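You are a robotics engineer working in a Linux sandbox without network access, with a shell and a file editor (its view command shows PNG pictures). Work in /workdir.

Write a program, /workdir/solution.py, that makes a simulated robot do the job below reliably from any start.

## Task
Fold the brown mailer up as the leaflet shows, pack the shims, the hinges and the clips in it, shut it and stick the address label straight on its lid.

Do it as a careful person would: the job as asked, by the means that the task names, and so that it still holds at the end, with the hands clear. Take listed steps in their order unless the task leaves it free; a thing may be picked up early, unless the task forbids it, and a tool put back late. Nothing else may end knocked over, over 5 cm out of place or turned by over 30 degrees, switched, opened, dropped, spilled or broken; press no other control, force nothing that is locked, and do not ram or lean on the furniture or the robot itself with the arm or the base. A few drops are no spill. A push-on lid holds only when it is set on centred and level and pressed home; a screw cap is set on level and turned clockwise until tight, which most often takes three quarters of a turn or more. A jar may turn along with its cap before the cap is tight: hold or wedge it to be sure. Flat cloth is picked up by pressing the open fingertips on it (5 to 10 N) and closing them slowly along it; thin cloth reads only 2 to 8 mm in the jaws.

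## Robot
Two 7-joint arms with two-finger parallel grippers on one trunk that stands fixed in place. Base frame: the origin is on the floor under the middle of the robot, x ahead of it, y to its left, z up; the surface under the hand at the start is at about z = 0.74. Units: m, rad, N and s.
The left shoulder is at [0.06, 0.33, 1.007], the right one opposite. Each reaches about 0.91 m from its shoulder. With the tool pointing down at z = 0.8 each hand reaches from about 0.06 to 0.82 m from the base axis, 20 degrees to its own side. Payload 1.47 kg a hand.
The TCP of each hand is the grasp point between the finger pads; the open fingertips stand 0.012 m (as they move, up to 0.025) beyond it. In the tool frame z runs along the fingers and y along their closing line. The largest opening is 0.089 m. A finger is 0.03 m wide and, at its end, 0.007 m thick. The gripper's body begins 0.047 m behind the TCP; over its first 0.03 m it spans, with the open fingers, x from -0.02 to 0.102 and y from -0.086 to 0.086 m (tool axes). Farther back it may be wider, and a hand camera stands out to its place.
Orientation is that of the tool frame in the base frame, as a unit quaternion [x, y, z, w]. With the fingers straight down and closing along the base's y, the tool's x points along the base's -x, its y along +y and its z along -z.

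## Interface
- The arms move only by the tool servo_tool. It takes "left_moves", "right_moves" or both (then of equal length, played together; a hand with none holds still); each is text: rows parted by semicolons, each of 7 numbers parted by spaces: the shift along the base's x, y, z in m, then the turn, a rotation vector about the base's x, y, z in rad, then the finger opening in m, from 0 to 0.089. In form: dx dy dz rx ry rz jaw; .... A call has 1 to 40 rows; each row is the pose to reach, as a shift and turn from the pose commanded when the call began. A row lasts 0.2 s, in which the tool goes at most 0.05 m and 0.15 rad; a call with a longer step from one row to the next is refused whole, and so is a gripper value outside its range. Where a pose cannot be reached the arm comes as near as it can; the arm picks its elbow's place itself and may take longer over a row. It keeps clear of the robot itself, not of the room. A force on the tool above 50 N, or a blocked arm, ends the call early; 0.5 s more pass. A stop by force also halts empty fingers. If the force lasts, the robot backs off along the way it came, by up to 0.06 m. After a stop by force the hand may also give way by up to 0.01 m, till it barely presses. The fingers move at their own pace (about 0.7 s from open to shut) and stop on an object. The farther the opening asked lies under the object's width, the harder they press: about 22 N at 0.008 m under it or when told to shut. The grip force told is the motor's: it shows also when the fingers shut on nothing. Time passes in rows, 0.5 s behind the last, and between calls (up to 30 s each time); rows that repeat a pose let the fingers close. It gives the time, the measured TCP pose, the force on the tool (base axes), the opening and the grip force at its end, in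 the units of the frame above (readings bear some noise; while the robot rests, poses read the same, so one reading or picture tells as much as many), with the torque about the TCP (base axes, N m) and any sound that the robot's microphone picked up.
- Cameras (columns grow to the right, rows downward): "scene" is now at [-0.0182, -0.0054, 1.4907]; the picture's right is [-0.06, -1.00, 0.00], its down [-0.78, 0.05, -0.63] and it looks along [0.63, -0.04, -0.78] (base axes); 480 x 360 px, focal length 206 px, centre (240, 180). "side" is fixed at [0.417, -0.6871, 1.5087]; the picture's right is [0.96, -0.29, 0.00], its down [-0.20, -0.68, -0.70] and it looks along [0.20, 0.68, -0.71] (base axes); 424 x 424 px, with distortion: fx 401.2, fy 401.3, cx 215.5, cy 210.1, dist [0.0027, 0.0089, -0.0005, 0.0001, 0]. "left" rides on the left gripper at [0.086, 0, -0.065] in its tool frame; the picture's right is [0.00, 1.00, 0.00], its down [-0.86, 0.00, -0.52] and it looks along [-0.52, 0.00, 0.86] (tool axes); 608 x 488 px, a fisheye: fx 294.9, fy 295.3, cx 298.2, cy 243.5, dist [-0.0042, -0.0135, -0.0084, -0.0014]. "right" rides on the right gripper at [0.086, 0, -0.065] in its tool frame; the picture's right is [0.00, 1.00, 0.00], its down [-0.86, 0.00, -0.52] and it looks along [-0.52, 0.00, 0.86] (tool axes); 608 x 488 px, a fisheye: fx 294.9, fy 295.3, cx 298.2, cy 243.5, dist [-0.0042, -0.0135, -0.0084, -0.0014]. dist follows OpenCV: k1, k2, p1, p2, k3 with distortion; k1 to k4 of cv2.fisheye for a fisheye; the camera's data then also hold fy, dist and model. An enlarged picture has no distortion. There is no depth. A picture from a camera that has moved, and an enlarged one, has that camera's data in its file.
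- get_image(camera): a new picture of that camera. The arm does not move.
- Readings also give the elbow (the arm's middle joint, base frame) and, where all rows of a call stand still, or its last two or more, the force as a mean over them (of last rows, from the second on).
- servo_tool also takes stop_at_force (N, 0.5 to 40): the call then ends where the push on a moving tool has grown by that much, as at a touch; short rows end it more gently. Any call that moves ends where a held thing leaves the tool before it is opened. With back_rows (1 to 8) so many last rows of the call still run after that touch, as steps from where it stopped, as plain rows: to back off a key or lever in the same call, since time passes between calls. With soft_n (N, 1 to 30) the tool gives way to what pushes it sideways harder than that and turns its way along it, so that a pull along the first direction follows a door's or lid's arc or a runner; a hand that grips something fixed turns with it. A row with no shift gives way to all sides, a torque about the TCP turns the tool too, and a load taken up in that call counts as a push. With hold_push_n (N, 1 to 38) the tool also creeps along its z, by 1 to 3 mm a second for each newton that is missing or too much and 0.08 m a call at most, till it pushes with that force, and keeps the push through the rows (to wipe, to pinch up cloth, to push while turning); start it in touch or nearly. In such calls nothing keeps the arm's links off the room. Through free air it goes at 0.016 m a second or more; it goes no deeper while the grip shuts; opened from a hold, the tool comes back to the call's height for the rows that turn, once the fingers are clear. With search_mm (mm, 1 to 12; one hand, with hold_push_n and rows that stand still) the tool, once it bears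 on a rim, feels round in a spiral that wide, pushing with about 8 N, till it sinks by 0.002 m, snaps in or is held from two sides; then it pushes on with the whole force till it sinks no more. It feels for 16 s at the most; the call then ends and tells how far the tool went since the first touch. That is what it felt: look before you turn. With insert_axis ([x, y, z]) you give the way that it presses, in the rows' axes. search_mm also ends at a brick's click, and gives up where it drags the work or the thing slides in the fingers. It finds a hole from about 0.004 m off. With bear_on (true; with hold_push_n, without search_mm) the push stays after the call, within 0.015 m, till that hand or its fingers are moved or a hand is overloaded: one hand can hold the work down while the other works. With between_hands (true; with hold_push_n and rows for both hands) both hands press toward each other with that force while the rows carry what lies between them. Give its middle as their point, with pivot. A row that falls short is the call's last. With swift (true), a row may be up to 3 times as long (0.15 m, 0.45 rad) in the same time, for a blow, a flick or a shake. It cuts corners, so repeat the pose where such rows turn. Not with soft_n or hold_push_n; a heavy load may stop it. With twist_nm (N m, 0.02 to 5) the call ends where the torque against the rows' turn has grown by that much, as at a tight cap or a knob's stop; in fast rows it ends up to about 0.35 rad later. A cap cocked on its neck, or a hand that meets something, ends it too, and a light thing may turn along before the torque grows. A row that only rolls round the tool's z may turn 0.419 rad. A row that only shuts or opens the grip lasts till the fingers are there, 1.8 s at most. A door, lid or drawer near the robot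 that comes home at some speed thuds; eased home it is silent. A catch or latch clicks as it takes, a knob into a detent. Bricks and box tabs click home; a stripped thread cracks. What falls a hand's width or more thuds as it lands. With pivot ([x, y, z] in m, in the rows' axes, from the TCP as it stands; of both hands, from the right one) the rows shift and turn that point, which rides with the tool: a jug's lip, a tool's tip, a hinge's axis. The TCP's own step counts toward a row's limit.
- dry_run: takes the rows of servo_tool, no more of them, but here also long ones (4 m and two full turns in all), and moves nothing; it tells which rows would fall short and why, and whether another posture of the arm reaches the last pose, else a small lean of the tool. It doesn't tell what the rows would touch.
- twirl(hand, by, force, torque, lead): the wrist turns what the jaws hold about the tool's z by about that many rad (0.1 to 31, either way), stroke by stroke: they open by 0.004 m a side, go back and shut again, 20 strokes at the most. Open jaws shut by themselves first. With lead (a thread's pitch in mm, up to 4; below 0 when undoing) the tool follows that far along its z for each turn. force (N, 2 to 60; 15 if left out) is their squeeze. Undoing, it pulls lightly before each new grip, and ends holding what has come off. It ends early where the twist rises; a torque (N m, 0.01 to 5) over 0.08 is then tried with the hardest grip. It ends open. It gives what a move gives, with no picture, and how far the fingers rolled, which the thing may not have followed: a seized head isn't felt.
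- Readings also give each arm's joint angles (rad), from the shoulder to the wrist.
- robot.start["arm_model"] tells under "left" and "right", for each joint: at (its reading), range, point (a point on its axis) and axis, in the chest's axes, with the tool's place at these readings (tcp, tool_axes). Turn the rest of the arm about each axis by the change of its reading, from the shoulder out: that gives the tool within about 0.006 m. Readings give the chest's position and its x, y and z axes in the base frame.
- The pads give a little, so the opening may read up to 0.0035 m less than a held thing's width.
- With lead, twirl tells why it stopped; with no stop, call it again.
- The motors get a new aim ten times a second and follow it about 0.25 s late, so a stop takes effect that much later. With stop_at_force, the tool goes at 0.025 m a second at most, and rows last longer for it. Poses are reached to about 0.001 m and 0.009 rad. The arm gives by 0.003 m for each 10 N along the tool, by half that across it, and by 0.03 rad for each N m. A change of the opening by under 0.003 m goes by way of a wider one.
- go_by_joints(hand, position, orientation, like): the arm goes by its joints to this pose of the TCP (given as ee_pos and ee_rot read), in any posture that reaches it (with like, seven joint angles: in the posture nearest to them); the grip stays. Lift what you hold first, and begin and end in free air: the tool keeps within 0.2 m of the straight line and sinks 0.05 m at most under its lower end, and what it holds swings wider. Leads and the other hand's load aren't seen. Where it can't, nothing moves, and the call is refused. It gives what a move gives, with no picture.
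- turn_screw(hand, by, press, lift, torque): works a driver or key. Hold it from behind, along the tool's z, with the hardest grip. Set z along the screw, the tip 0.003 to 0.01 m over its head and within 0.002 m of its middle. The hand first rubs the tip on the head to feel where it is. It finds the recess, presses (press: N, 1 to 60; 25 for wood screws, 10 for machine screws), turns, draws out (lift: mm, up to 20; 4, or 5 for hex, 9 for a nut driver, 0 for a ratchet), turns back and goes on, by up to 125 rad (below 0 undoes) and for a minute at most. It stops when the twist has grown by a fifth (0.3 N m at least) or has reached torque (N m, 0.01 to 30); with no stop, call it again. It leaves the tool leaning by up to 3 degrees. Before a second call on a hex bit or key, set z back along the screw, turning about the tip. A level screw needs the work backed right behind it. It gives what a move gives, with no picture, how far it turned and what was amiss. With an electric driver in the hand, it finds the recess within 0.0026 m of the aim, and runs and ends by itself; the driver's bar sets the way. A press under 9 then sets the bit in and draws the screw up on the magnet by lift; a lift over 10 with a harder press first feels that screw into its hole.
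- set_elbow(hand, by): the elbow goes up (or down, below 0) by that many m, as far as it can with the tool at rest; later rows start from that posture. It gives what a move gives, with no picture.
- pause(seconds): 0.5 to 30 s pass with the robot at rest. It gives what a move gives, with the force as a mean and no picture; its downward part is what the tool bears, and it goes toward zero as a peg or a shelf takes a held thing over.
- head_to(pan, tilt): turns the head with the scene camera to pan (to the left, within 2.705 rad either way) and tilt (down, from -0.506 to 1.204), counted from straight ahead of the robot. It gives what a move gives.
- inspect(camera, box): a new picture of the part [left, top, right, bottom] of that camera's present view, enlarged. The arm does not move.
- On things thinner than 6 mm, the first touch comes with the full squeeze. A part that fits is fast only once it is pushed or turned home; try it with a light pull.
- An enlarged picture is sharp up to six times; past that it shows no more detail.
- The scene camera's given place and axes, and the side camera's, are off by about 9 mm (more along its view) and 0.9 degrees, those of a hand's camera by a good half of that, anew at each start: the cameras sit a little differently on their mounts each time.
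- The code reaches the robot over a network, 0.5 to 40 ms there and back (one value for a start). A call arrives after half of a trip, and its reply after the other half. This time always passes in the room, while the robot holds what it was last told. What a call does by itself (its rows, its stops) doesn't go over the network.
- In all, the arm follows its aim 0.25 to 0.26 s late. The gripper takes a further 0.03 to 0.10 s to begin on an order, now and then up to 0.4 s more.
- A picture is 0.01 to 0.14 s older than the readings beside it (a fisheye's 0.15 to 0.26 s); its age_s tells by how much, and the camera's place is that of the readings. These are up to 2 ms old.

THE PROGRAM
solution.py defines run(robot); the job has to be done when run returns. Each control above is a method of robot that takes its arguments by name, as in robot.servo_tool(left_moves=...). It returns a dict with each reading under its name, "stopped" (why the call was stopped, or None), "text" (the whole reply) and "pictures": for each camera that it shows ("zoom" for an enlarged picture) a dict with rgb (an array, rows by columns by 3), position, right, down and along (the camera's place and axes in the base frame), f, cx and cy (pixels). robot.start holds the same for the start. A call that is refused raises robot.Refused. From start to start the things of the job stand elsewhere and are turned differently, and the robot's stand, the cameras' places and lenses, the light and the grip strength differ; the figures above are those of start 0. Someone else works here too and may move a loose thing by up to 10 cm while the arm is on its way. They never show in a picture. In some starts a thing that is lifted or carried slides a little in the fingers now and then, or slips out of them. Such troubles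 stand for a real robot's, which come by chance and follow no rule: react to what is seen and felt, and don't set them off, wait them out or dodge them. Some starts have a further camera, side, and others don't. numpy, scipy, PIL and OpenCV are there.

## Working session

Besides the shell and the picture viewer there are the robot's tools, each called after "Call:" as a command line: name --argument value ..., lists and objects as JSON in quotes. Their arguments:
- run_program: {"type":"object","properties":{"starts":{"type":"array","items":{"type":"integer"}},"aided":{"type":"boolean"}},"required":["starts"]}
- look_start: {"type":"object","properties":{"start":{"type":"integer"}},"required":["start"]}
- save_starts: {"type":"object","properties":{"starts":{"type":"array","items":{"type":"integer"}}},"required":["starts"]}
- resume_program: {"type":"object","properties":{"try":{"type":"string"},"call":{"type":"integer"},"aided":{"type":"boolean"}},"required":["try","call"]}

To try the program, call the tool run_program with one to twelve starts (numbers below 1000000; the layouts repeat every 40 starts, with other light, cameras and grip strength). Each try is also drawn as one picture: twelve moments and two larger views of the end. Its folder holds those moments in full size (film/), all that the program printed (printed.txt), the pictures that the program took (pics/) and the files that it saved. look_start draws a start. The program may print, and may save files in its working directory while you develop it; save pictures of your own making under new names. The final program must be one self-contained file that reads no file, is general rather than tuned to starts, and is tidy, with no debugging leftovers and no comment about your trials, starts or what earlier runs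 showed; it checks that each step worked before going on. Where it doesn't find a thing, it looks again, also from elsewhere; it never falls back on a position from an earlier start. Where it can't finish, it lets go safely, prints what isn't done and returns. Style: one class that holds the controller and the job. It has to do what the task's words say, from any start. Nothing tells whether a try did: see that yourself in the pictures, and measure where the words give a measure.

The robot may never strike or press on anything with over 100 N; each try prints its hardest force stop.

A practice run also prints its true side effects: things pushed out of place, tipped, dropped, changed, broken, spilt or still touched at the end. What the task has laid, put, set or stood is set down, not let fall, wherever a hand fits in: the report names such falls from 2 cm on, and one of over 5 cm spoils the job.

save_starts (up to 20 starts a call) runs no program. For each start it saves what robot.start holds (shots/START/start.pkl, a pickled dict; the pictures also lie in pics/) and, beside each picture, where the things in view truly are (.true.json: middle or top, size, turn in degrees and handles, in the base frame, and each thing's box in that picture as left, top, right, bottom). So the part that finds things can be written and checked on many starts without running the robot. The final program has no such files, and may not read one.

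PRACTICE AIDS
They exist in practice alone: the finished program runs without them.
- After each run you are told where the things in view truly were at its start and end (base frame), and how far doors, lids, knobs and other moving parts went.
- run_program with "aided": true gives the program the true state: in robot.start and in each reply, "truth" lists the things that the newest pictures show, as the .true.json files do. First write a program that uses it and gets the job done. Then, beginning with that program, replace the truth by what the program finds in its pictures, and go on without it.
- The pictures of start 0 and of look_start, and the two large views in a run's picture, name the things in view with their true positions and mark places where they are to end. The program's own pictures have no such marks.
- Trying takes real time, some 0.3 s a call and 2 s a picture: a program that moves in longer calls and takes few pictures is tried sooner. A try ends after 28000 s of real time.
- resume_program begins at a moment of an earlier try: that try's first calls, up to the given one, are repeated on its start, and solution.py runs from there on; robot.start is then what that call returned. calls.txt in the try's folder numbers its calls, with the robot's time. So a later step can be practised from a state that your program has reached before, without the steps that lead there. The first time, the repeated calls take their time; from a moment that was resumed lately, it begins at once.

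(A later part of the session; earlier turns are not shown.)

```bash
cd /workdir; ls; cat runs/109_start614/printed.txt | tail -20; ls runs/109_start614/pics | tail -40; cat runs/109_start614/calls.txt | tail -70
```

```text
build.sh
card.py
coll.py
ctl.py
data
dev.py
e1.py
e2.py
e3.py
e4.py
e5.py
e6.py
e7.py
e8.py
e9.py
ed.py
final.py
fold.py
ik.py
last.sh
lay.py
lg.sh
lib.py
lib_old.py
mont.py
move.py
pics
res.py
rest.py
runs
see.py
sh.sh
shots
solution.py
start0
steps.py
sum.sh
tidy_v1.py
tidy_v2.py
tmp
vis.py
Giving up: I cannot pick up the hinges. Not done: pack, shut, label.
203_zoom.json
203_zoom.png
209_zoom.json
209_zoom.png
215_zoom.json
215_zoom.png
229_zoom.json
229_zoom.png
239_zoom.json
239_zoom.png
245_zoom.json
245_zoom.png
252_zoom.json
252_zoom.png
294_zoom.json
294_zoom.png
333_zoom.json
333_zoom.png
351_zoom.json
351_zoom.png
355_left.json
355_left.png
364_left.json
364_left.png
368_left.json
368_left.png
372_left.json
372_left.png
379_left.json
379_left.png
385_left.json
385_left.png
391_left.json
391_left.png
397_left.json
397_left.png
404_left.json
404_left.png
410_left.json
410_left.png
305 445.5 s servo_tool
306 447.2 s servo_tool
307 449.4 s servo_tool
308 451.1 s servo_tool
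309 452.6 s servo_tool
310 455.5 s servo_tool
311 456.2 s servo_tool
312 456.2 s inspect
313 459.7 s servo_tool
314 460.7 s pause
315 460.8 s get_image
316 463.2 s servo_tool
317 464.1 s servo_tool
318 464.8 s servo_tool
319 469.9 s servo_tool
320 471.2 s servo_tool
321 472.7 s servo_tool
322 473.7 s servo_tool
323 474.7 s pause
324 474.7 s get_image
325 476.4 s servo_tool
326 479.1 s servo_tool
327 480.1 s pause
328 480.1 s get_image
329 481.2 s servo_tool
330 482.4 s servo_tool
331 483.4 s pause
332 483.4 s get_image
333 486.1 s servo_tool
334 487.0 s servo_tool
335 487.9 s servo_tool
336 488.8 s servo_tool
337 489.8 s pause
338 489.9 s get_image
339 492.4 s servo_tool
340 493.5 s servo_tool
341 494.4 s servo_tool
342 495.3 s servo_tool
343 496.3 s pause
344 496.3 s get_image
345 498.9 s servo_tool
346 500.0 s servo_tool
347 500.9 s servo_tool
348 501.8 s servo_tool
349 502.9 s pause
350 502.9 s get_image
351 505.6 s servo_tool
352 506.6 s servo_tool
353 507.5 s servo_tool
354 508.4 s servo_tool
355 509.5 s pause
356 509.5 s get_image
357 512.1 s servo_tool
358 513.2 s servo_tool
359 514.1 s servo_tool
360 515.0 s servo_tool
361 516.0 s pause
362 516.0 s get_image
363 518.7 s servo_tool
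364 519.7 s servo_tool
365 520.6 s servo_tool
366 521.6 s servo_tool
367 522.6 s pause
368 522.6 s get_image
369 525.2 s servo_tool
370 526.1 s servo_tool
371 527.0 s servo_tool
372 528.6 s servo_tool
373 529.7 s servo_tool
374 530.6 s servo_tool
```

```bash
cd /workdir; wc -l solution.py ctl.py see.py move.py fold.py rest.py; grep -n "def " solution.py; cmp solution.py tidy_v2.py && echo same
```

```text
  1273 solution.py
   332 ctl.py
   222 see.py
   126 move.py
   236 fold.py
   414 rest.py
  2603 total
50:def sind(a):
54:def cosd(a):
58:def turned(x=0, y=0, z=0):
63:def between(a, b):
68:def wrap(a, low=-180, span=360):
72:def steps(a, b, size):
76:def tip_length(w):
81:def oblong(length, width):
85:def outline(thing):
89:def placed(points, place):
94:def standing(place):
99:def drawn(polygons, shape=GRID.shape[:2], corner=GRID[0, 0]):
107:def grown(cells, by):
111:def clearance(cells):
116:def lookup(cells, points):
121:def largest(cells):
127:def apart(a, b):
132:def tries(trouble, count=3):
138:def sampled(image, pixels, outside=np.nan):
144:    def __init__(self, robot):
161:    def pose(self, h):
165:    def width(self, h):
168:    def force(self, h):
173:    def frame(self, place):
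178:    def point(self, u, v, z):
181:    def tool(self, h, p):
186:    def waypoint(self, h, pose, w, offset):
197:    def tip(self, h):
200:    def legs(self, h, ways):
211:    def go(self, moves, speed=45, turn=8, rest=0, **options):
235:    def text(self, h, rows):
240:    def play(self, rows, **options):
283:    def forward(self, h, joints):
293:    def swing(self, h, position, rot, like):
303:    def unwind(self, h, goal):
315:    def aside(self, hands=(L, R), x=300):
323:    def upright(self, h):
331:    def rise(self, h, z):
341:    def project(self, picture, points):
354:    def from_above(self, picture, image, z, outside=np.nan):
358:    def develop(self, picture, camera):
374:    def tint(self, picture, thing):
382:    def likeness(self, picture, thing):
393:    def search(self, picture, thing, near=None):
412:    def rim(self, picture, thing, pose):
429:    def edges(self, picture, thing, pose, reach):
448:    def misses(self, picture, edges, pose):
452:    def fit(self, picture, thing, guess):
460:    def calibrate(self, pictures, near):
467:            def misses(x):
476:    def look(self, camera, place=None, span=700):
488:    def spot(self, thing, camera='scene', least=0.7):
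500:    def find(self, thing, hands=(L, R)):
511:    def overview(self):
514:    def track(self, thing, *free):
534:    def shows(self, picture, thing, points):
539:    def settle_in(self):
561:    def fixtures(self):
565:    def covers(self, packets):
568:    def workplace(self):
578:    def route(self, start, goal):
615:    def slide(self, path, notch):
620:        def at(h, z, off=0):
645:    def parking(self, name, busy, yaws):
658:    def arrange(self):
685:    def deeper(self, h, u, v, depth):
691:    def press(self, h, **at):
699:    def press_again(self, h):
702:    def let_go(self, h, z=60):
707:    def ease(self, h, lift):
712:    def bear(self, h, u, v, force, lowest=-20):
722:    def follow(self, h, path, **options):
727:    def peel(self, h, edge, out, a, w, length, bias):
755:    def crease_first(self, h):
776:    def crease_hard(self, h, u, sign, reach):
790:    def raise_back(self, h):
798:    def raise_front(self, h):
799:        def arc(t):
808:    def fold_back_ear(self, h):
816:    def stand_back_wall(self, h):
822:    def fold_front_ear(self, h):
828:    def pinch_ears(self, h):
835:    def side_edge(self, k):
848:    def raise_side(self, h):
854:    def tip_over(self, h):
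862:    def roll_in(self, h):
874:    def latch(self, h):
891:    def unhand(self, h, z=100):
898:    def fold_wing(self, h, gap=8):
908:    def hold_side(self, h):
913:    def crease_tuck(self, h):
915:        def at(lid, tuck, along=42):
924:    def behind_front(self, v):
928:    def shut(self, h):
931:        def on(lid, tuck, along):
935:        def push(lid, lever):
956:    def over(self, place):
963:    def holds(self, name):
966:    def pick(self, name):
988:    def set_down(self, name, z, play):
995:    def lay_aside(self, name, busy):
1002:    def pack(self):
1021:    def label_grip(self, side, back, z, lean=75, shift=0):
1026:    def label_side(self, failed):
1028:        def reaches(thing, *ways):
1044:    def take_label(self):
1074:    def lay_label(self, grip, goal):
1095:    def stick_label(self):
1123:    def hold_down(self, h):
1131:    def fold_firmly(self, h, stroke):
1141:    def fold_walls(self):
1163:    def fold_sides(self):
1186:    def carry_back(self):
1196:    def fold_lid(self):
1210:    def close(self):
1227:    def push_out(self, h):
1237:    def done(self, step):
1240:    def work(self):
1251:    def withdraw(self):
1263:    def run(self):
1272:def run(robot):
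same
```

```bash
cd /workdir; sed -n 1,48p solution.py; sed -n 640,684p solution.py; sed -n 954,1020p solution.py
```

```text
"""Fold the mailer, pack the shims, hinges and clips in it, shut it and stick the address label on its lid.

Lengths are in mm and angles in degrees. The hands are led by waypoints in the frame of the thing that they work on:
u runs outward on the hand's own side, v away from the robot and z up from the table. A waypoint also holds the
hand's turn a, its leans lu and lv, its opening w, and the point (ox, oy) of the fingertips that is led.
A key with a leading d is a step from the waypoint before.
"""
import contextlib
import functools
import itertools
import re

import cv2
import numpy as np
from scipy.optimize import least_squares
from scipy.spatial.transform import Rotation as Rot

L, R = -1, 1
NAME = {L: 'left', R: 'right'}
TABLE = 740.0
SHOULDER = {L: np.array([60, 330]), R: np.array([60, -330])}
REACH = 715
KEYS = ('u', 'v', 'z', 'a', 'lu', 'lv', 'w', 'ox', 'oy')
D = dict

# Outline of the flat blank, anticlockwise: u runs along the box, v toward its lid, from the middle of its floor.
HALF = [(0, -117), (7.5, -120), (10.5, -127.3), (94.8, -127.3), (94.8, -125.3), (121, -123.8), (146, -109.5), (146, -56.8), (170.2, -56.8),
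        (177, -52.6), (247.1, -50), (247.1, -39), (249.4, -37), (249.4, -21), (247.1, -19), (247.1, 19), (249.4, 21), (249.4, 37),
        (247.1, 39), (247.1, 50), (177, 52.6), (170.2, 56.8), (146, 56.8), (146, 109.5), (121, 123.8), (94.8, 125.3), (96, 131.5),
        (106.5, 135), (117, 141), (135, 157), (149.7, 176), (149.7, 206.5), (87, 229), (82.3, 235.2), (82.3, 279), (79.7, 290),
        (71.7, 298.3), (60.5, 301)]
BLANK = np.array(HALF + [(-u, v) for u, v in HALF[::-1]])
OUTLINE = D(blank=BLANK, strips=BLANK[abs(BLANK[:, 1]) < 57])
# The room that the hands need round the blank while they fold it.
ZONE = np.array([(-280, -150), (280, -150), (325, -60), (325, 60), (280, 150), (170, 235), (95, 315), (-95, 315), (-215, 290),
                 (-215, 215), (-280, 150), (-325, 60), (-325, -60)])
NOTCH = np.array([154, 72.3])
PACKETS = ('shims', 'hinges', 'clips')
# Length, width, and the heights of foot and top over the table.
SIZE = D(blank=(0, 0, 0, 3), strips=(0, 0, 0, 3), tray=(199.6, 114, 0, 75), box=(199.6, 114, 0, 75), label=(90, 70, 75, 75.5),
         clips=(95, 52, 0, 16), hinges=(100, 50, 0, 16), shims=(110, 54, 0, 16))
# The parts of the half-folded mailer's outline that stand out against the table.
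PART = D(strips=lambda u, v: abs(u) > 150, tray=lambda u, v: v < 30)
# log(red / green) and log(blue / green), counted from the grey of the table.
HUE = D(card=(0.19, -0.29), clips=(-0.25, 0.27), hinges=(0.45, -0.1), shims=(-0.25, -0.22))
CELL = 4
GRID = np.stack(np.meshgrid(np.arange(160, 1160, CELL), np.arange(-1000, 1000, CELL), indexing='ij'), -1).astype(float)

                for h in NAME:
                    height[h] += 0.6 if self.force(h)[2] > 5 else -0.4 * (self.tip(h)[2] > 1.2)
            self.go({h: D(at(h, 1.5, 3), a=self.tip(h)[3]) for h in NAME}, stop_at_force=12)
        self.go({h: D(z=60) for h in NAME})

    def parking(self, name, busy, yaws):
        """The nearest free place for a packet outside the busy cells."""
        taken = grown(self.table == 0, 25) | grown(busy, 22) | grown(self.fixtures(), 70) | grown(self.covers(set(PACKETS) - {name}), 32)
        reach = np.linalg.norm(GRID - SHOULDER[L], axis=-1)
        options = []
        for yaw in yaws:
            shape = drawn([placed(outline(name), np.array([0, 0, yaw]))], (41, 41), -20 * CELL)
            free = GRID[(cv2.dilate(taken, shape) == 0) & (reach > 300) & (reach < REACH - 25) & (GRID[..., 1] > 100)]
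            options += [np.array([*free[i], yaw]) for i in np.argsort(np.linalg.norm(free - self.at[name][:2], axis=1))[:1]]
        if not options:
            raise RuntimeError('there is no room to lay the %s aside' % name)
        return min(options, key=lambda place: np.linalg.norm(place[:2] - self.at[name][:2]))

    def arrange(self):
        """Lay aside the packets that are in the way, then slide the blank to the workplace."""
        self.find('label')
        goal, slid = self.workplace(), False
        self.at['workplace'] = goal
        for _ in range(14):
            for thing in ('blank', *PACKETS):
                self.find(thing)
            there = slid and np.linalg.norm((self.at['blank'] - goal)[:2]) < 8 and abs(wrap(self.at['blank'][2] - goal[2])) < 2
            path, notch, count = ([goal], None, 0) if there else self.route(self.at['blank'], goal)
            busy = drawn([placed(ZONE, goal)] + [placed(shape, p) for p in path for shape in (BLANK, oblong(*2 * NOTCH + 50))])
            near = grown(busy, 8)
            astray = [name for name in PACKETS if (self.covers([name]) & near).any()
                      or np.linalg.norm(self.at[name][:2] - SHOULDER[L]) > REACH]
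            if astray:
                name = max(astray, key=lambda name: self.at[name][1])
                self.lay_aside(name, busy)
            elif there:
                self.at['mailer'] = self.at['blank']
                return
            else:
                self.slide(path[:count], notch)
                slid = True
        raise RuntimeError('the blank does not come into place')

    # ------------------------------------------------------------ pressing and lifting card

    # ------------------------------------------------------------ the packets

    def over(self, place):
        """Count waypoints from a packet's place; returns the least lean with which the left hand reaches it."""
        self.frame((*place[:2], wrap(place[2], -135, 180)))
        inward = (SHOULDER[L] - place[:2]) @ self.axes[:2, :2]
        gap = lambda lean: np.linalg.norm(inward - 280 * sind(lean) * (1, -1))
        return min(itertools.product(range(-30, 31, 5), (-7, 0, 7)), key=lambda lean: max(gap(lean) - 700, 0) + 0.1 * np.hypot(*lean))

    def holds(self, name):
        return abs(self.width(L) - SIZE[name][1]) < 6

    def pick(self, name):
        """Take a packet by its long sides, after a last look from just above it. Returns the height of the grip."""
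        width = SIZE[name][1]
        for _ in tries('I cannot pick up the ' + name, 8):
            place = self.at[name]
            lu, lv = self.over(place)
            z = max(7, 2 + 15 * sind(abs(lu)) + 30 * sind(abs(lv)))
            high = 50 if np.hypot(*self.tip(L)[:2]) < 110 else 115
            self.rise(L, high)
            self.go({L: [D(u=0, v=0, z=high, a=-90, lu=lu, lv=lv, w=width + 20, ox=0, oy=0), D(z=50)]})
            if not self.spot(name, 'left', 0.45):
                self.find(name)
            elif apart(place, self.at[name]) < 10:
                self.frame(self.place + (*(self.at[name] - place)[:2], wrap(self.at[name][2] - place[2], -90, 180)))
                if self.go({L: [D(u=0, v=0, z=35, a=-90, lu=lu, lv=lv), D(z=z)]}, stop_at_force=8):
                    self.go({L: D(w=width - 14)}, rest=1)
                    if self.holds(name):
                        self.load = name
                        if self.go({L: D(z=45)}):
                            return z
                self.go({L: [D(w=width + 20), D(z=50)]})

    def set_down(self, name, z, play):
        """Lower the held packet and let go of it."""
        if self.load:
            self.go({L: [D(z=z + 14), D(z=z + 6), D(z=z)]}, speed=15, rest=1)
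        self.load = None
        self.go({L: [D(w=SIZE[name][1] + play), {}, D(z=120)]})

    def lay_aside(self, name, busy):
        z = self.pick(name)
        place = self.parking(name, busy, [self.place[2]] if z > 7 else (-90, -45, 0, 45))
        self.frame(place)
        self.go({L: D(u=0, v=0, a=-90)})
        self.set_down(name, z, 16)

    def pack(self):
        """Stack the packets along the box. The hand's links meet the walls just before the first one meets the floor."""
        for level, name in enumerate(PACKETS):
            inside = list(itertools.product(range(-80, 81, 4), range(-44, 45, 4), [19 + 16 * level]))
            for _ in tries('the %s do not get into the box' % name, 6):
                z = self.pick(name) + max(4 + 16 * level, 15)
                self.frame(self.at['mailer'])
                self.go({L: [D(u=230, v=-35, a=-90), D(z=105), D(u=25), D(u=0, v=2, z=100), D(z=z + 16)]})
                self.set_down(name, z, 5)
                self.go({L: [D(v=-35), D(u=0, a=-90, lu=0, lv=0)]})
                share = self.shows(self.look('left'), name, inside)
                self.go({L: D(u=230)})
                if share > 0.025:
                    break
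                self.find(name)
        self.done('pack')

    # ------------------------------------------------------------ the label
```

```bash
cd /workdir; python3 -c "
from PIL import Image
fs=['355','364','368','372','379','385','391','397','410']
ims=[Image.open(f'runs/109_start614/pics/{f}_left.png').resize((456,366)) for f in fs]
M=Image.new('RGB',(456*3,366*3))
for i,m in enumerate(ims): M.paste(m,((i%3)*456,(i//3)*366))
M.save('tmp/m614.png')
"; ls runs/109_start614
```

```text
calls.txt
film
film.png
pics
printed.txt
solution.py
```

View /workdir/tmp/m614.png

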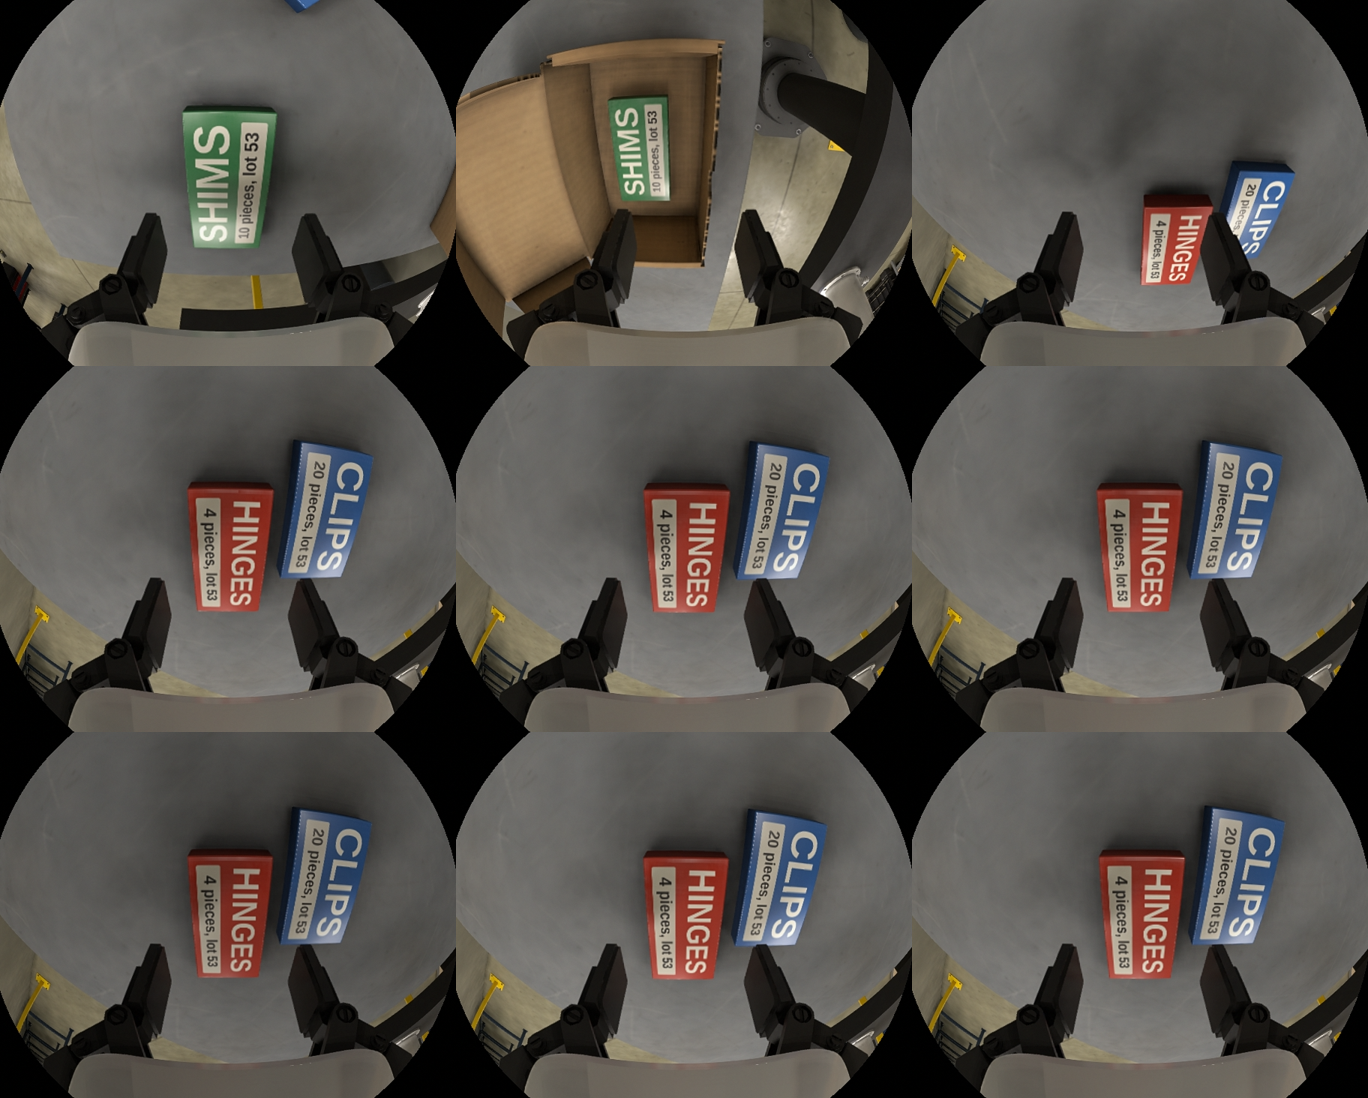

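```bash
cd /workdir; sed -n 143,340p solution.py; sed -n 476,577p solution.py; sed -n 685,726p solution.py
```

```text
class Job:
    def __init__(self, robot):
        self.robot = robot
        self.last = robot.start
        self.cmd = {h: self.pose(h) for h in NAME}
        self.jaw = {h: float(np.clip(self.width(h), 0, 89)) for h in NAME}
        self.offset = {h: (0, 0) for h in NAME}
        self.pressing = {}
        self.clicks = 0
        self.load = None
        self.todo = ['fold', 'pack', 'shut', 'label']
        self.mount = {camera: np.zeros(6) for camera in ('scene', *NAME.values())}
        self.grey = {}
        self.at = {}
        self.frame((0, 0, -90))

    # ------------------------------------------------------------ controller

    def pose(self, h):
        return (1000 * np.array(self.last[NAME[h] + '_ee_pos']),
                Rot.from_quat(self.last[NAME[h] + '_ee_rot']).as_matrix())

    def width(self, h):
        return 1000 * self.last[NAME[h] + '_gripper_width']

    def force(self, h):
        """Force on the tool in the hand's own u, v, z."""
        f = self.last.get(NAME[h] + '_mean force', self.last[NAME[h] + '_ft_force'])
        return self.axes.T @ np.array(f) * [h, 1, 1]

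    def frame(self, place):
        """Count waypoints from this (x, y, yaw) on the table."""
        self.place = np.array(place, float)
        self.origin, self.axes = standing(place)

    def point(self, u, v, z):
        return self.origin + self.axes @ [u, v, z]

    def tool(self, h, p):
        u, v, z, a, lu, lv, w, ox, oy = p
        rot = self.axes @ turned(lv, -h * lu) @ turned(z=-90 - h * a) @ np.diag([-1., 1, -1])
        return self.point(h * u, v, z) - rot @ [ox, h * oy, tip_length(w)], rot

    def waypoint(self, h, pose, w, offset):
        """The inverse of tool."""
        rot = self.axes.T @ pose[1]
        axis = np.cross([0, 0, -1], rot[:, 2])
        size = np.linalg.norm(axis)
        lean = np.degrees(axis / max(size, 1e-9) * np.arctan2(size, -rot[2, 2]))
        x = turned(*-lean) @ rot[:, 0]
        a = wrap(np.degrees(np.arctan2(h * x[0], x[1])), -205 + h * wrap(self.place[2] + 90))
        q = self.axes.T @ (pose[0] - self.origin) + rot @ [offset[0], h * offset[1], tip_length(w)]
        return np.array([h * q[0], q[1], q[2], a, -h * lean[1], lean[0], w, *offset])

    def tip(self, h):
        return self.waypoint(h, self.pose(h), self.width(h), self.offset[h])

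    def legs(self, h, ways):
        now, out = self.waypoint(h, self.cmd[h], self.jaw[h], self.offset[h]), []
        for way in ways:
            a = now.copy()
            a[7:] = way.get('ox', now[7]), way.get('oy', now[8])
            a[:3] = self.waypoint(h, self.tool(h, now), now[6], a[7:])[:3]
            now = np.array([way.get(k, a[i]) + way.get('d' + k, 0) for i, k in enumerate(KEYS)], float)
            out.append((a, now))
        self.offset[h] = tuple(now[7:])
        return out

    def go(self, moves, speed=45, turn=8, rest=0, **options):
        """Run each hand through its waypoints, at so many mm and degrees a row at most."""
        moves = {h: [m] if isinstance(m, dict) else list(m) for h, m in moves.items()}
        count = max(map(len, moves.values()))
        legs = {h: self.legs(h, m + [{}] * (count - len(m))) for h, m in moves.items()}
        rows, jaw = {h: [] for h in legs}, dict(self.jaw)
        for k in range(count):
            n = 1
            for h in legs:
                a, b = legs[h][k]
                poses = [self.tool(h, a + (b - a) * t) for t in np.linspace(0, 1, 9)]
                for p, q in zip(poses, poses[1:]):
                    n = max(n, 8 * np.linalg.norm(q[0] - p[0]) / speed,
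                            8 * np.degrees(np.linalg.norm(between(p[1], q[1]))) / turn)
            n = int(np.ceil(n - 1e-3))
            for h in legs:
                a, b = legs[h][k]
                for i in range(1, n + 1):
                    p = a + (b - a) * i / n
                    if i == n or min(abs(p[6] - jaw[h]), abs(p[6] - b[6])) >= 3.2:
                        jaw[h] = p[6]
                    rows[h].append((*self.tool(h, p), jaw[h]))
        return self.play({h: r + r[-1:] * rest for h, r in rows.items()}, **options)

    def text(self, h, rows):
        """Absolute rows (position, orientation, opening) as the servo takes them."""
        return '; '.join(' '.join('%.5f' % x for x in [*(p - self.cmd[h][0]) / 1000, *between(self.cmd[h][1], rot), w / 1000])
                         for p, rot, w in rows)

    def play(self, rows, **options):
        """Send rows to the servo. False if they end early, at a touch that was asked for or because the load has slipped out."""
        stalls = 0
        while any(rows.values()):
            gap = int(max(max(np.linalg.norm(r[0][0] - self.cmd[h][0]) / 48,
                              np.linalg.norm(between(self.cmd[h][1], r[0][1])) / 0.146) for h, r in rows.items()))
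            for h, r in rows.items():
                p, rot = self.cmd[h]
                turn = np.degrees(between(rot, r[0][1]))
                r[:0] = [(p + (r[0][0] - p) * t, turned(*turn * t) @ rot, r[0][2])
                         for t in np.arange(1, gap + 1) / (gap + 1)]
            n = 0
            while n < 40 and all(n < len(r) and np.linalg.norm(between(self.cmd[h][1], r[n][1])) < 2.9
                                 for h, r in rows.items()):
                n += 1
            self.last = self.robot.servo_tool(**{NAME[h] + '_moves': self.text(h, r[:n]) for h, r in rows.items()}, **options)
            why, lines = self.last['stopped'] or '', self.last['text'].split('\n')
            short = ''.join(line for line in lines if 'out of reach' in line)
            if why or short:
                row = re.search(r'row (\d+)', why or short)
                n = min(n, int(row.group(1))) if row else n
            self.clicks += sum(line.count('click') for line in lines if line.startswith('heard'))
            for h, r in rows.items():
                free = np.linalg.norm(self.force(h)) < 1.8 and n == len(r)
                self.cmd[h] = self.pose(h) if why or short or free else r[n - 1][:2]
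                self.jaw[h] = r[n - 1][2]
            holder = [h for h in self.pressing if h not in rows and NAME[h] + ' hand' in why]
            if self.load and not self.holds(self.load):
                self.load = None
                return False
            if holder:
                self.press_again(holder[0])
            elif why and 'stop_at_force' in options:
                return False
            elif why and 'held thing' not in why:
                raise RuntimeError('a move was cut short: ' + why)
            far = any(float(m) + 0.1 * float(rad) > 0.02 for m, rad in re.findall(r'short by ([\d.]+) m and ([\d.]+) rad', short))
            stalls += bool(why or short) * (1 if why or far else 0.25)
            if stalls > 6:
                raise RuntimeError('the arm does not get where it should')
            rows = {h: r[n - bool(why or far):] for h, r in rows.items()}
        return True

    def forward(self, h, joints):
        """The tool's pose at these joint angles."""
        arm = self.robot.start['arm_model'][NAME[h]]
        tcp, rot = np.array(arm['tcp']), np.transpose(arm['tool_axes'])
        for angle, at, point, axis in reversed(list(zip(joints, arm['at'], arm['point'], arm['axis']))):
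            turn = Rot.from_rotvec((angle - at) * np.array(axis)).as_matrix()
            tcp, rot = point + turn @ (tcp - point), turn @ rot
        chest = np.transpose(self.last['chest axes'])
        return 1000 * (self.last['chest position'] + chest @ tcp), chest @ rot

    def swing(self, h, position, rot, like):
        """Go to a pose by the joints, in the posture nearest to the one given. False if the robot finds no way."""
        try:
            self.last = self.robot.go_by_joints(hand=NAME[h], position=(np.array(position) / 1000).tolist(),
                                                orientation=Rot.from_matrix(rot).as_quat().tolist(), like=list(map(float, like)))
        except self.robot.Refused:
            return False
        self.cmd[h] = self.pose(h)
        return not self.last['stopped']

    def unwind(self, h, goal):
        """Swing the arm into its plain posture, with the tool straight down at the goal; if need be, part of the way first."""
        heading = 0.85 * np.arctan2(*(goal[:2] - SHOULDER[h])[::-1])
        plain = np.array([heading, 0, 0, 1.6, 0, 1.6, heading])
        for attempt in tries('an arm does not get out of the way', 7):
            if self.swing(h, goal, np.diag([1., -1, -1]), plain):
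                break
            now = np.array(self.last[NAME[h] + '_joint angles'])
            part = now + (plain - now) * (0.3, 0.5, 0.2)[attempt % 3]
            position, rot = self.forward(h, part)
            self.swing(h, (*position[:2], max(position[2], TABLE + 230)), rot, part)

    def aside(self, hands=(L, R), x=300):
        """Raise the hands and take them out of the scene camera's view."""
        self.frame((0, 0, -90))
        for h in hands:
            if np.linalg.norm(self.pose(h)[0] - (x, -540 * h, 1050)) > 25:
                self.rise(h, 230)
                self.unwind(h, (x, -540 * h, 1050))

    def upright(self, h):
        """Take a leaning hand aside. It first swings upright over the table's middle, where no wall is near."""
        self.frame((0, 0, -90))
        with contextlib.suppress(RuntimeError):
            self.go({h: [D(z=240), D(u=230, v=560)]})
        self.unwind(h, (500, -230 * h, 1030))
        self.aside((h,))

    def rise(self, h, z):
        """Lift the hand to at least that height; a far-stretched one comes nearer as it rises."""
        at = self.tip(h)
        if at[2] < z:
            inward = SHOULDER[h] - self.pose(h)[0][:2]
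            back = inward @ self.axes[:2, :2] * max(0, 1 - 670 / np.linalg.norm(inward)) * (z > 120)
            self.go({h: [D(z=max(at[2], min(z, 120))), D(z=z, du=h * back[0], dv=back[1])]})

    # ------------------------------------------------------------ pictures

    def look(self, camera, place=None, span=700):
        """A new picture; from the scene camera also one enlarged to so many mm round a place."""
        if place is None:
            self.last = self.robot.pause(seconds=0.5)
            return self.develop(self.robot.get_image(camera=camera)['pictures'][camera], camera)
        middle = np.array([place[0], place[1], TABLE + 30])
        pixel, beside = self.project(self.view, np.array([middle, middle + np.multiply(self.view['right'], span / 2)]))
        half, size = (beside - pixel)[0] * np.array([1, 0.75]), self.view['rgb'].shape[1::-1]
        pixel = np.clip(pixel, half, size - half)
        box = np.round([*pixel - half, *pixel + half]).astype(int).tolist()
        return self.develop(self.robot.inspect(camera=camera, box=box)['pictures']['zoom'], camera)

    def spot(self, thing, camera='scene', least=0.7):
        """Look for a thing round its last place, and note where it is if it is seen."""
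        near = self.at[thing]
        if camera == 'scene':
            picture = self.look(camera, placed((0, 85), near), 720) if thing == 'blank' else self.look(camera, near, 460)
        else:
            picture = self.look(camera)
        place, share = self.fit(picture, thing, self.search(picture, thing, near))
        if share > least:
            self.at[thing] = place
        return share > least

    def find(self, thing, hands=(L, R)):
        """Search the whole table for a thing; where it doesn't show, move the arms and search again."""
        for x in (300, 420, 200):
            self.aside(hands, x)
            if x != 300 or self.last['clock'] != self.view['clock']:
                self.overview()
            self.at[thing] = self.search(self.view, thing)
            if self.spot(thing, least=0.4 if thing == 'blank' else 0.75):
                return
        raise RuntimeError('I cannot see the ' + thing)

    def overview(self):
        self.view = D(self.look('scene'), clock=self.last['clock'])

    def track(self, thing, *free):
        """Take the free hands out of the view and set the frame anew on the mailer, which the work shifts a little.
        Returns how far it has moved."""
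        before = self.at['mailer']
        for out in tries('I cannot see the mailer'):
            for h in free:
                self.rise(h, 100 + 60 * out)
            if free:
                self.go({h: D(u=max(self.tip(h)[0], 270 + 40 * out)) for h in free})
            self.picture = self.look('scene', before, (640 if thing == 'strips' else 460) + 120 * out)
            place, share = self.fit(self.picture, thing, before)
            if share < 0.7:
                guess = self.search(self.picture, thing, before)
                guess[2] = wrap(guess[2], before[2] - 90, 180)
                place, share = max((place, share), self.fit(self.picture, thing, guess), key=lambda fit: fit[1])
            if share > (0.35 if thing == 'strips' else 0.5):
                self.at['mailer'] = place
                self.frame(place)
                return apart(before, place)

    def shows(self, picture, thing, points):
        """The share of these points (u, v, z) at which the picture has the thing's colour."""
        pixels = self.project(picture, np.array([self.point(*p) for p in points]))
        return np.mean(sampled(self.tint(picture, thing), pixels[None], 0) > 0.5)

    def settle_in(self):
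        """Map the table, and calibrate all cameras on the blank."""
        self.last = self.robot.head_to(pan=0, tilt=0.9)
        self.aside()
        self.overview()
        self.find('blank')
        pictures = [self.look('scene', placed((0, 85), self.at['blank']))]
        x, y = placed((0, 85), self.at['blank'])
        self.frame((min(x, 620), np.clip(y, -120, 120), -90))
        for a, u in ((50, 130), (-60, 170), (-160, 130)):
            self.go({h: D(u=u, v=0, z=240, a=a, lu=0, lv=0, w=89, ox=0, oy=0) for h in NAME})
            pictures += [self.look(camera) for camera in NAME.values()]
        self.at['blank'], error = self.calibrate(pictures, self.at['blank'])
        if error > 0.5:
            raise RuntimeError('the cameras disagree about the blank')
        hue = self.from_above(self.view, cv2.blur(self.view['hue'], (3, 3)), 0)
        hidden = grown(drawn([placed(BLANK, self.at['blank'])]), 30) & (GRID[..., 0] > max(self.at['blank'][0], x))
        self.table = drawn([largest((abs(hue) < 0.06).all(-1) | hidden)])
        self.leaflet = drawn([largest(self.table & (self.from_above(self.view, self.view['white'], 0) > 0.3))])

    # ------------------------------------------------------------ making room

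    def fixtures(self):
        """The map's cells under the leaflet and the label's feeder."""
        return self.leaflet | drawn([placed(oblong(120, 118) + (0, 48), self.at['label'])])

    def covers(self, packets):
        return drawn([placed(outline(name), self.at[name]) for name in packets])

    def workplace(self):
        """Where to fold: square to the robot, as central as the table and what stands on it allow."""
        blocked, inside = grown(self.fixtures(), 10), clearance(self.table == 0)
        borne = [(-250, -15), (250, -15), (-95, -57), (95, -57), (154, -80), (-440, 120)]
        spots = [np.array([x, y, np.degrees(np.arctan2(max(y, 0), x)) - 90]) for x in range(440, 570, 10) for y in range(-160, 230, 10)]
        for place in sorted(spots, key=lambda p: np.hypot(2 * (p[0] - 490), p[1])):
            if not (drawn([placed(ZONE, place)]) & blocked).any() and lookup(inside, placed(borne, place)).min() > 25:
                return place
        raise RuntimeError('there is no room to fold the mailer')

    def deeper(self, h, u, v, depth):
        """The aim that presses straight down: a loaded arm gives way outward from its shoulder."""
        d = self.axes.T @ (np.append(SHOULDER[h], TABLE) - self.point(h * u, v, 0))
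        d = d[:2] / np.linalg.norm(d[:2]) * 0.43 * depth
        return D(u=u + h * d[0], v=v + d[1])

    def press(self, h, **at):
        """Hold the flat card down with the open fingertips."""
        z = 3 + 15 * sind(abs(at.get('lu', 0)))
        self.go({h: [D(z=max(self.tip(h)[2], 45)), D({'lu': 0, 'lv': 0, 'w': 89, **at}, ox=0, oy=0), D(z=z + 20)]})
        self.pressing[h] = at['u'], at['v']
        self.go({h: [D(z=z + 3), D(z=z), D(self.deeper(h, *self.pressing[h], 6), z=z - 6)]}, speed=5)
        self.press_again(h)

    def press_again(self, h):
        self.bear(h, *self.pressing[h], 28)

    def let_go(self, h, z=60):
        del self.pressing[h]
        at = self.tip(h)
        self.go({h: [D(u=at[0], v=at[1], z=at[2] + 1), D(dz=4), D(dz=10), D(z=z)]}, speed=20)

    def ease(self, h, lift):
        """Take the push off a hand, without letting it slide."""
        u, v, z = self.tip(h)[:3]
        self.go({h: D(u=u, v=v, z=z + lift)})

    def bear(self, h, u, v, force, lowest=-20):
        """Push straight down at a place until the hand bears that force or has come that low."""
        for _ in range(12):
            at = self.tip(h)
            down = min((force - self.force(h)[2]) / 2.3, at[2] - lowest, 6)
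            if down < 1:
                break
            aim = self.deeper(h, u, v, down * (self.force(h)[2] > 3))
            self.go({h: D(du=aim['u'] - at[0], dv=aim['v'] - at[1], dz=-down)}, speed=4)

    def follow(self, h, path, **options):
        """Run a path whose u, v, z count from its first point, which is where the hand aims now."""
        self.go({h: [{**{k: x for k, x in b.items() if k not in 'uvz'}, **{'d' + k: b[k] - a[k] for k in 'uvz' if k in b}}
                     for a, b in zip(path, path[1:])]}, **options)
```

```bash
cd /workdir; grep -n "def pick" -A32 rest.py move.py; cat final.py; cat build.sh; cat e4.py; cat sum.sh
```

```text
rest.py:89:    def pick(self, name):
rest.py-90-        """Take a packet by its long sides, after a last look from just above it. Returns the height of the grip."""
rest.py-91-        width = SIZE[name][1]
rest.py-92-        for _ in tries('I cannot pick up the ' + name, 8):
rest.py-93-            place = self.at[name]
rest.py-94-            lu, lv = self.over(place)
rest.py-95-            z = max(7, 2 + 15 * sind(abs(lu)) + 30 * sind(abs(lv)))
rest.py-96-            high = 50 if np.hypot(*self.tip(L)[:2]) < 110 else 115
rest.py-97-            self.rise(L, high)
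rest.py-98-            self.go({L: [D(u=0, v=0, z=high, a=-90, lu=lu, lv=lv, w=width + 20, ox=0, oy=0), D(z=50)]})
rest.py-99-            if not self.spot(name, 'left', 0.45):
rest.py-100-                self.find(name)
rest.py-101-            elif apart(place, self.at[name]) < 10:
rest.py-102-                self.frame(self.place + (*(self.at[name] - place)[:2], wrap(self.at[name][2] - place[2], -90, 180)))
rest.py-103-                if self.go({L: [D(u=0, v=0, z=35, a=-90, lu=lu, lv=lv), D(z=z)]}, stop_at_force=8):
rest.py-104-                    self.go({L: D(w=width - 14)}, rest=1)
rest.py-105-                    self.note('picked %s w%.1f' % (name, self.width(L)), L)
rest.py-106-                    if self.holds(name):
rest.py-107-                        self.load = name
rest.py-108-                        if self.go({L: D(z=45)}):
rest.py-109-                            return z
rest.py-110-                self.go({L: [D(w=width + 20), D(z=50)]})
rest.py-111-
rest.py-112-    def set_down(self, name, z, play):
rest.py-113-        """Lower the held packet and let go of it."""
rest.py-114-        if self.load:
rest.py-115-            self.go({L: [D(z=z + 14), D(z=z + 6), D(z=z)]}, speed=15, rest=1)
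rest.py-116-        self.note('set', L)
rest.py-117-        self.load = None
rest.py-118-        self.go({L: [D(w=SIZE[name][1] + play), {}, D(z=120)]})
rest.py-119-
rest.py-120-    def lay_aside(self, name, busy):
rest.py-121-        z = self.pick(name)
"""Builds the tidy solution.py"""
import re
HEAD = '''"""Fold the mailer, pack the shims, hinges and clips in it, shut it and stick the address label on its lid.

Lengths are in mm and angles in degrees. The hands are led by waypoints in the frame of the thing that they work on:
u runs outward on the hand's own side, v away from the robot and z up from the table. A waypoint also holds the
hand's turn a, its leans lu and lv, its opening w, and the point (ox, oy) of the fingertips that is led.
A key with a leading d is a step from the waypoint before.
"""
'''
text = HEAD + ''.join(open(f).read() for f in ('ctl.py', 'see.py', 'move.py', 'fold.py', 'rest.py'))
text = ''.join(l for l in text.splitlines(True) if not re.match(r'\s*self\.(note|seen|heard)\(', l))
text = re.sub(r'\n{3,}(?=    )', '\n\n', text)
text = re.sub(r'(?<=[^\n])\n(    # -----)', r'\n\n\1', text)
open('solution.py', 'w').write(text.rstrip() + '\n\n\ndef run(robot):\n    Job(robot).run()\n')
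#!/bin/bash
cat ctl.py $(ls see.py move.py 2>/dev/null) fold.py $(ls rest.py 2>/dev/null) dev.py $1 > solution.py


def run(robot):
    s = Dev(robot); s.only = 1
    s.guarded(s.work)
#!/bin/bash
# sum.sh RUN: one line per start
for d in runs/$1_*; do echo "${d#runs/} $(grep -E '^shut' $d/log.txt | grep -oE 'li=[0-9]+' | tr '\n' ' ')| $(grep -E '^laid' $d/log.txt | grep -oE '^laid \[[^]]*\]' | tr '\n' ' ')| $(grep -E '^label ' $d/log.txt | grep -oE 'label \[.*') | caught $(grep -c '^caught' $d/log.txt) rock $(grep -c '^rocked' $d/log.txt) latch $(grep -c '^rolled.* [lr] .*in=\|^palm.* c[01] ' $d/log.txt) picks $(grep -c '^picked' $d/log.txt) $(grep -E '^\[' $d/log.txt | cut -c1-200)"; done
```

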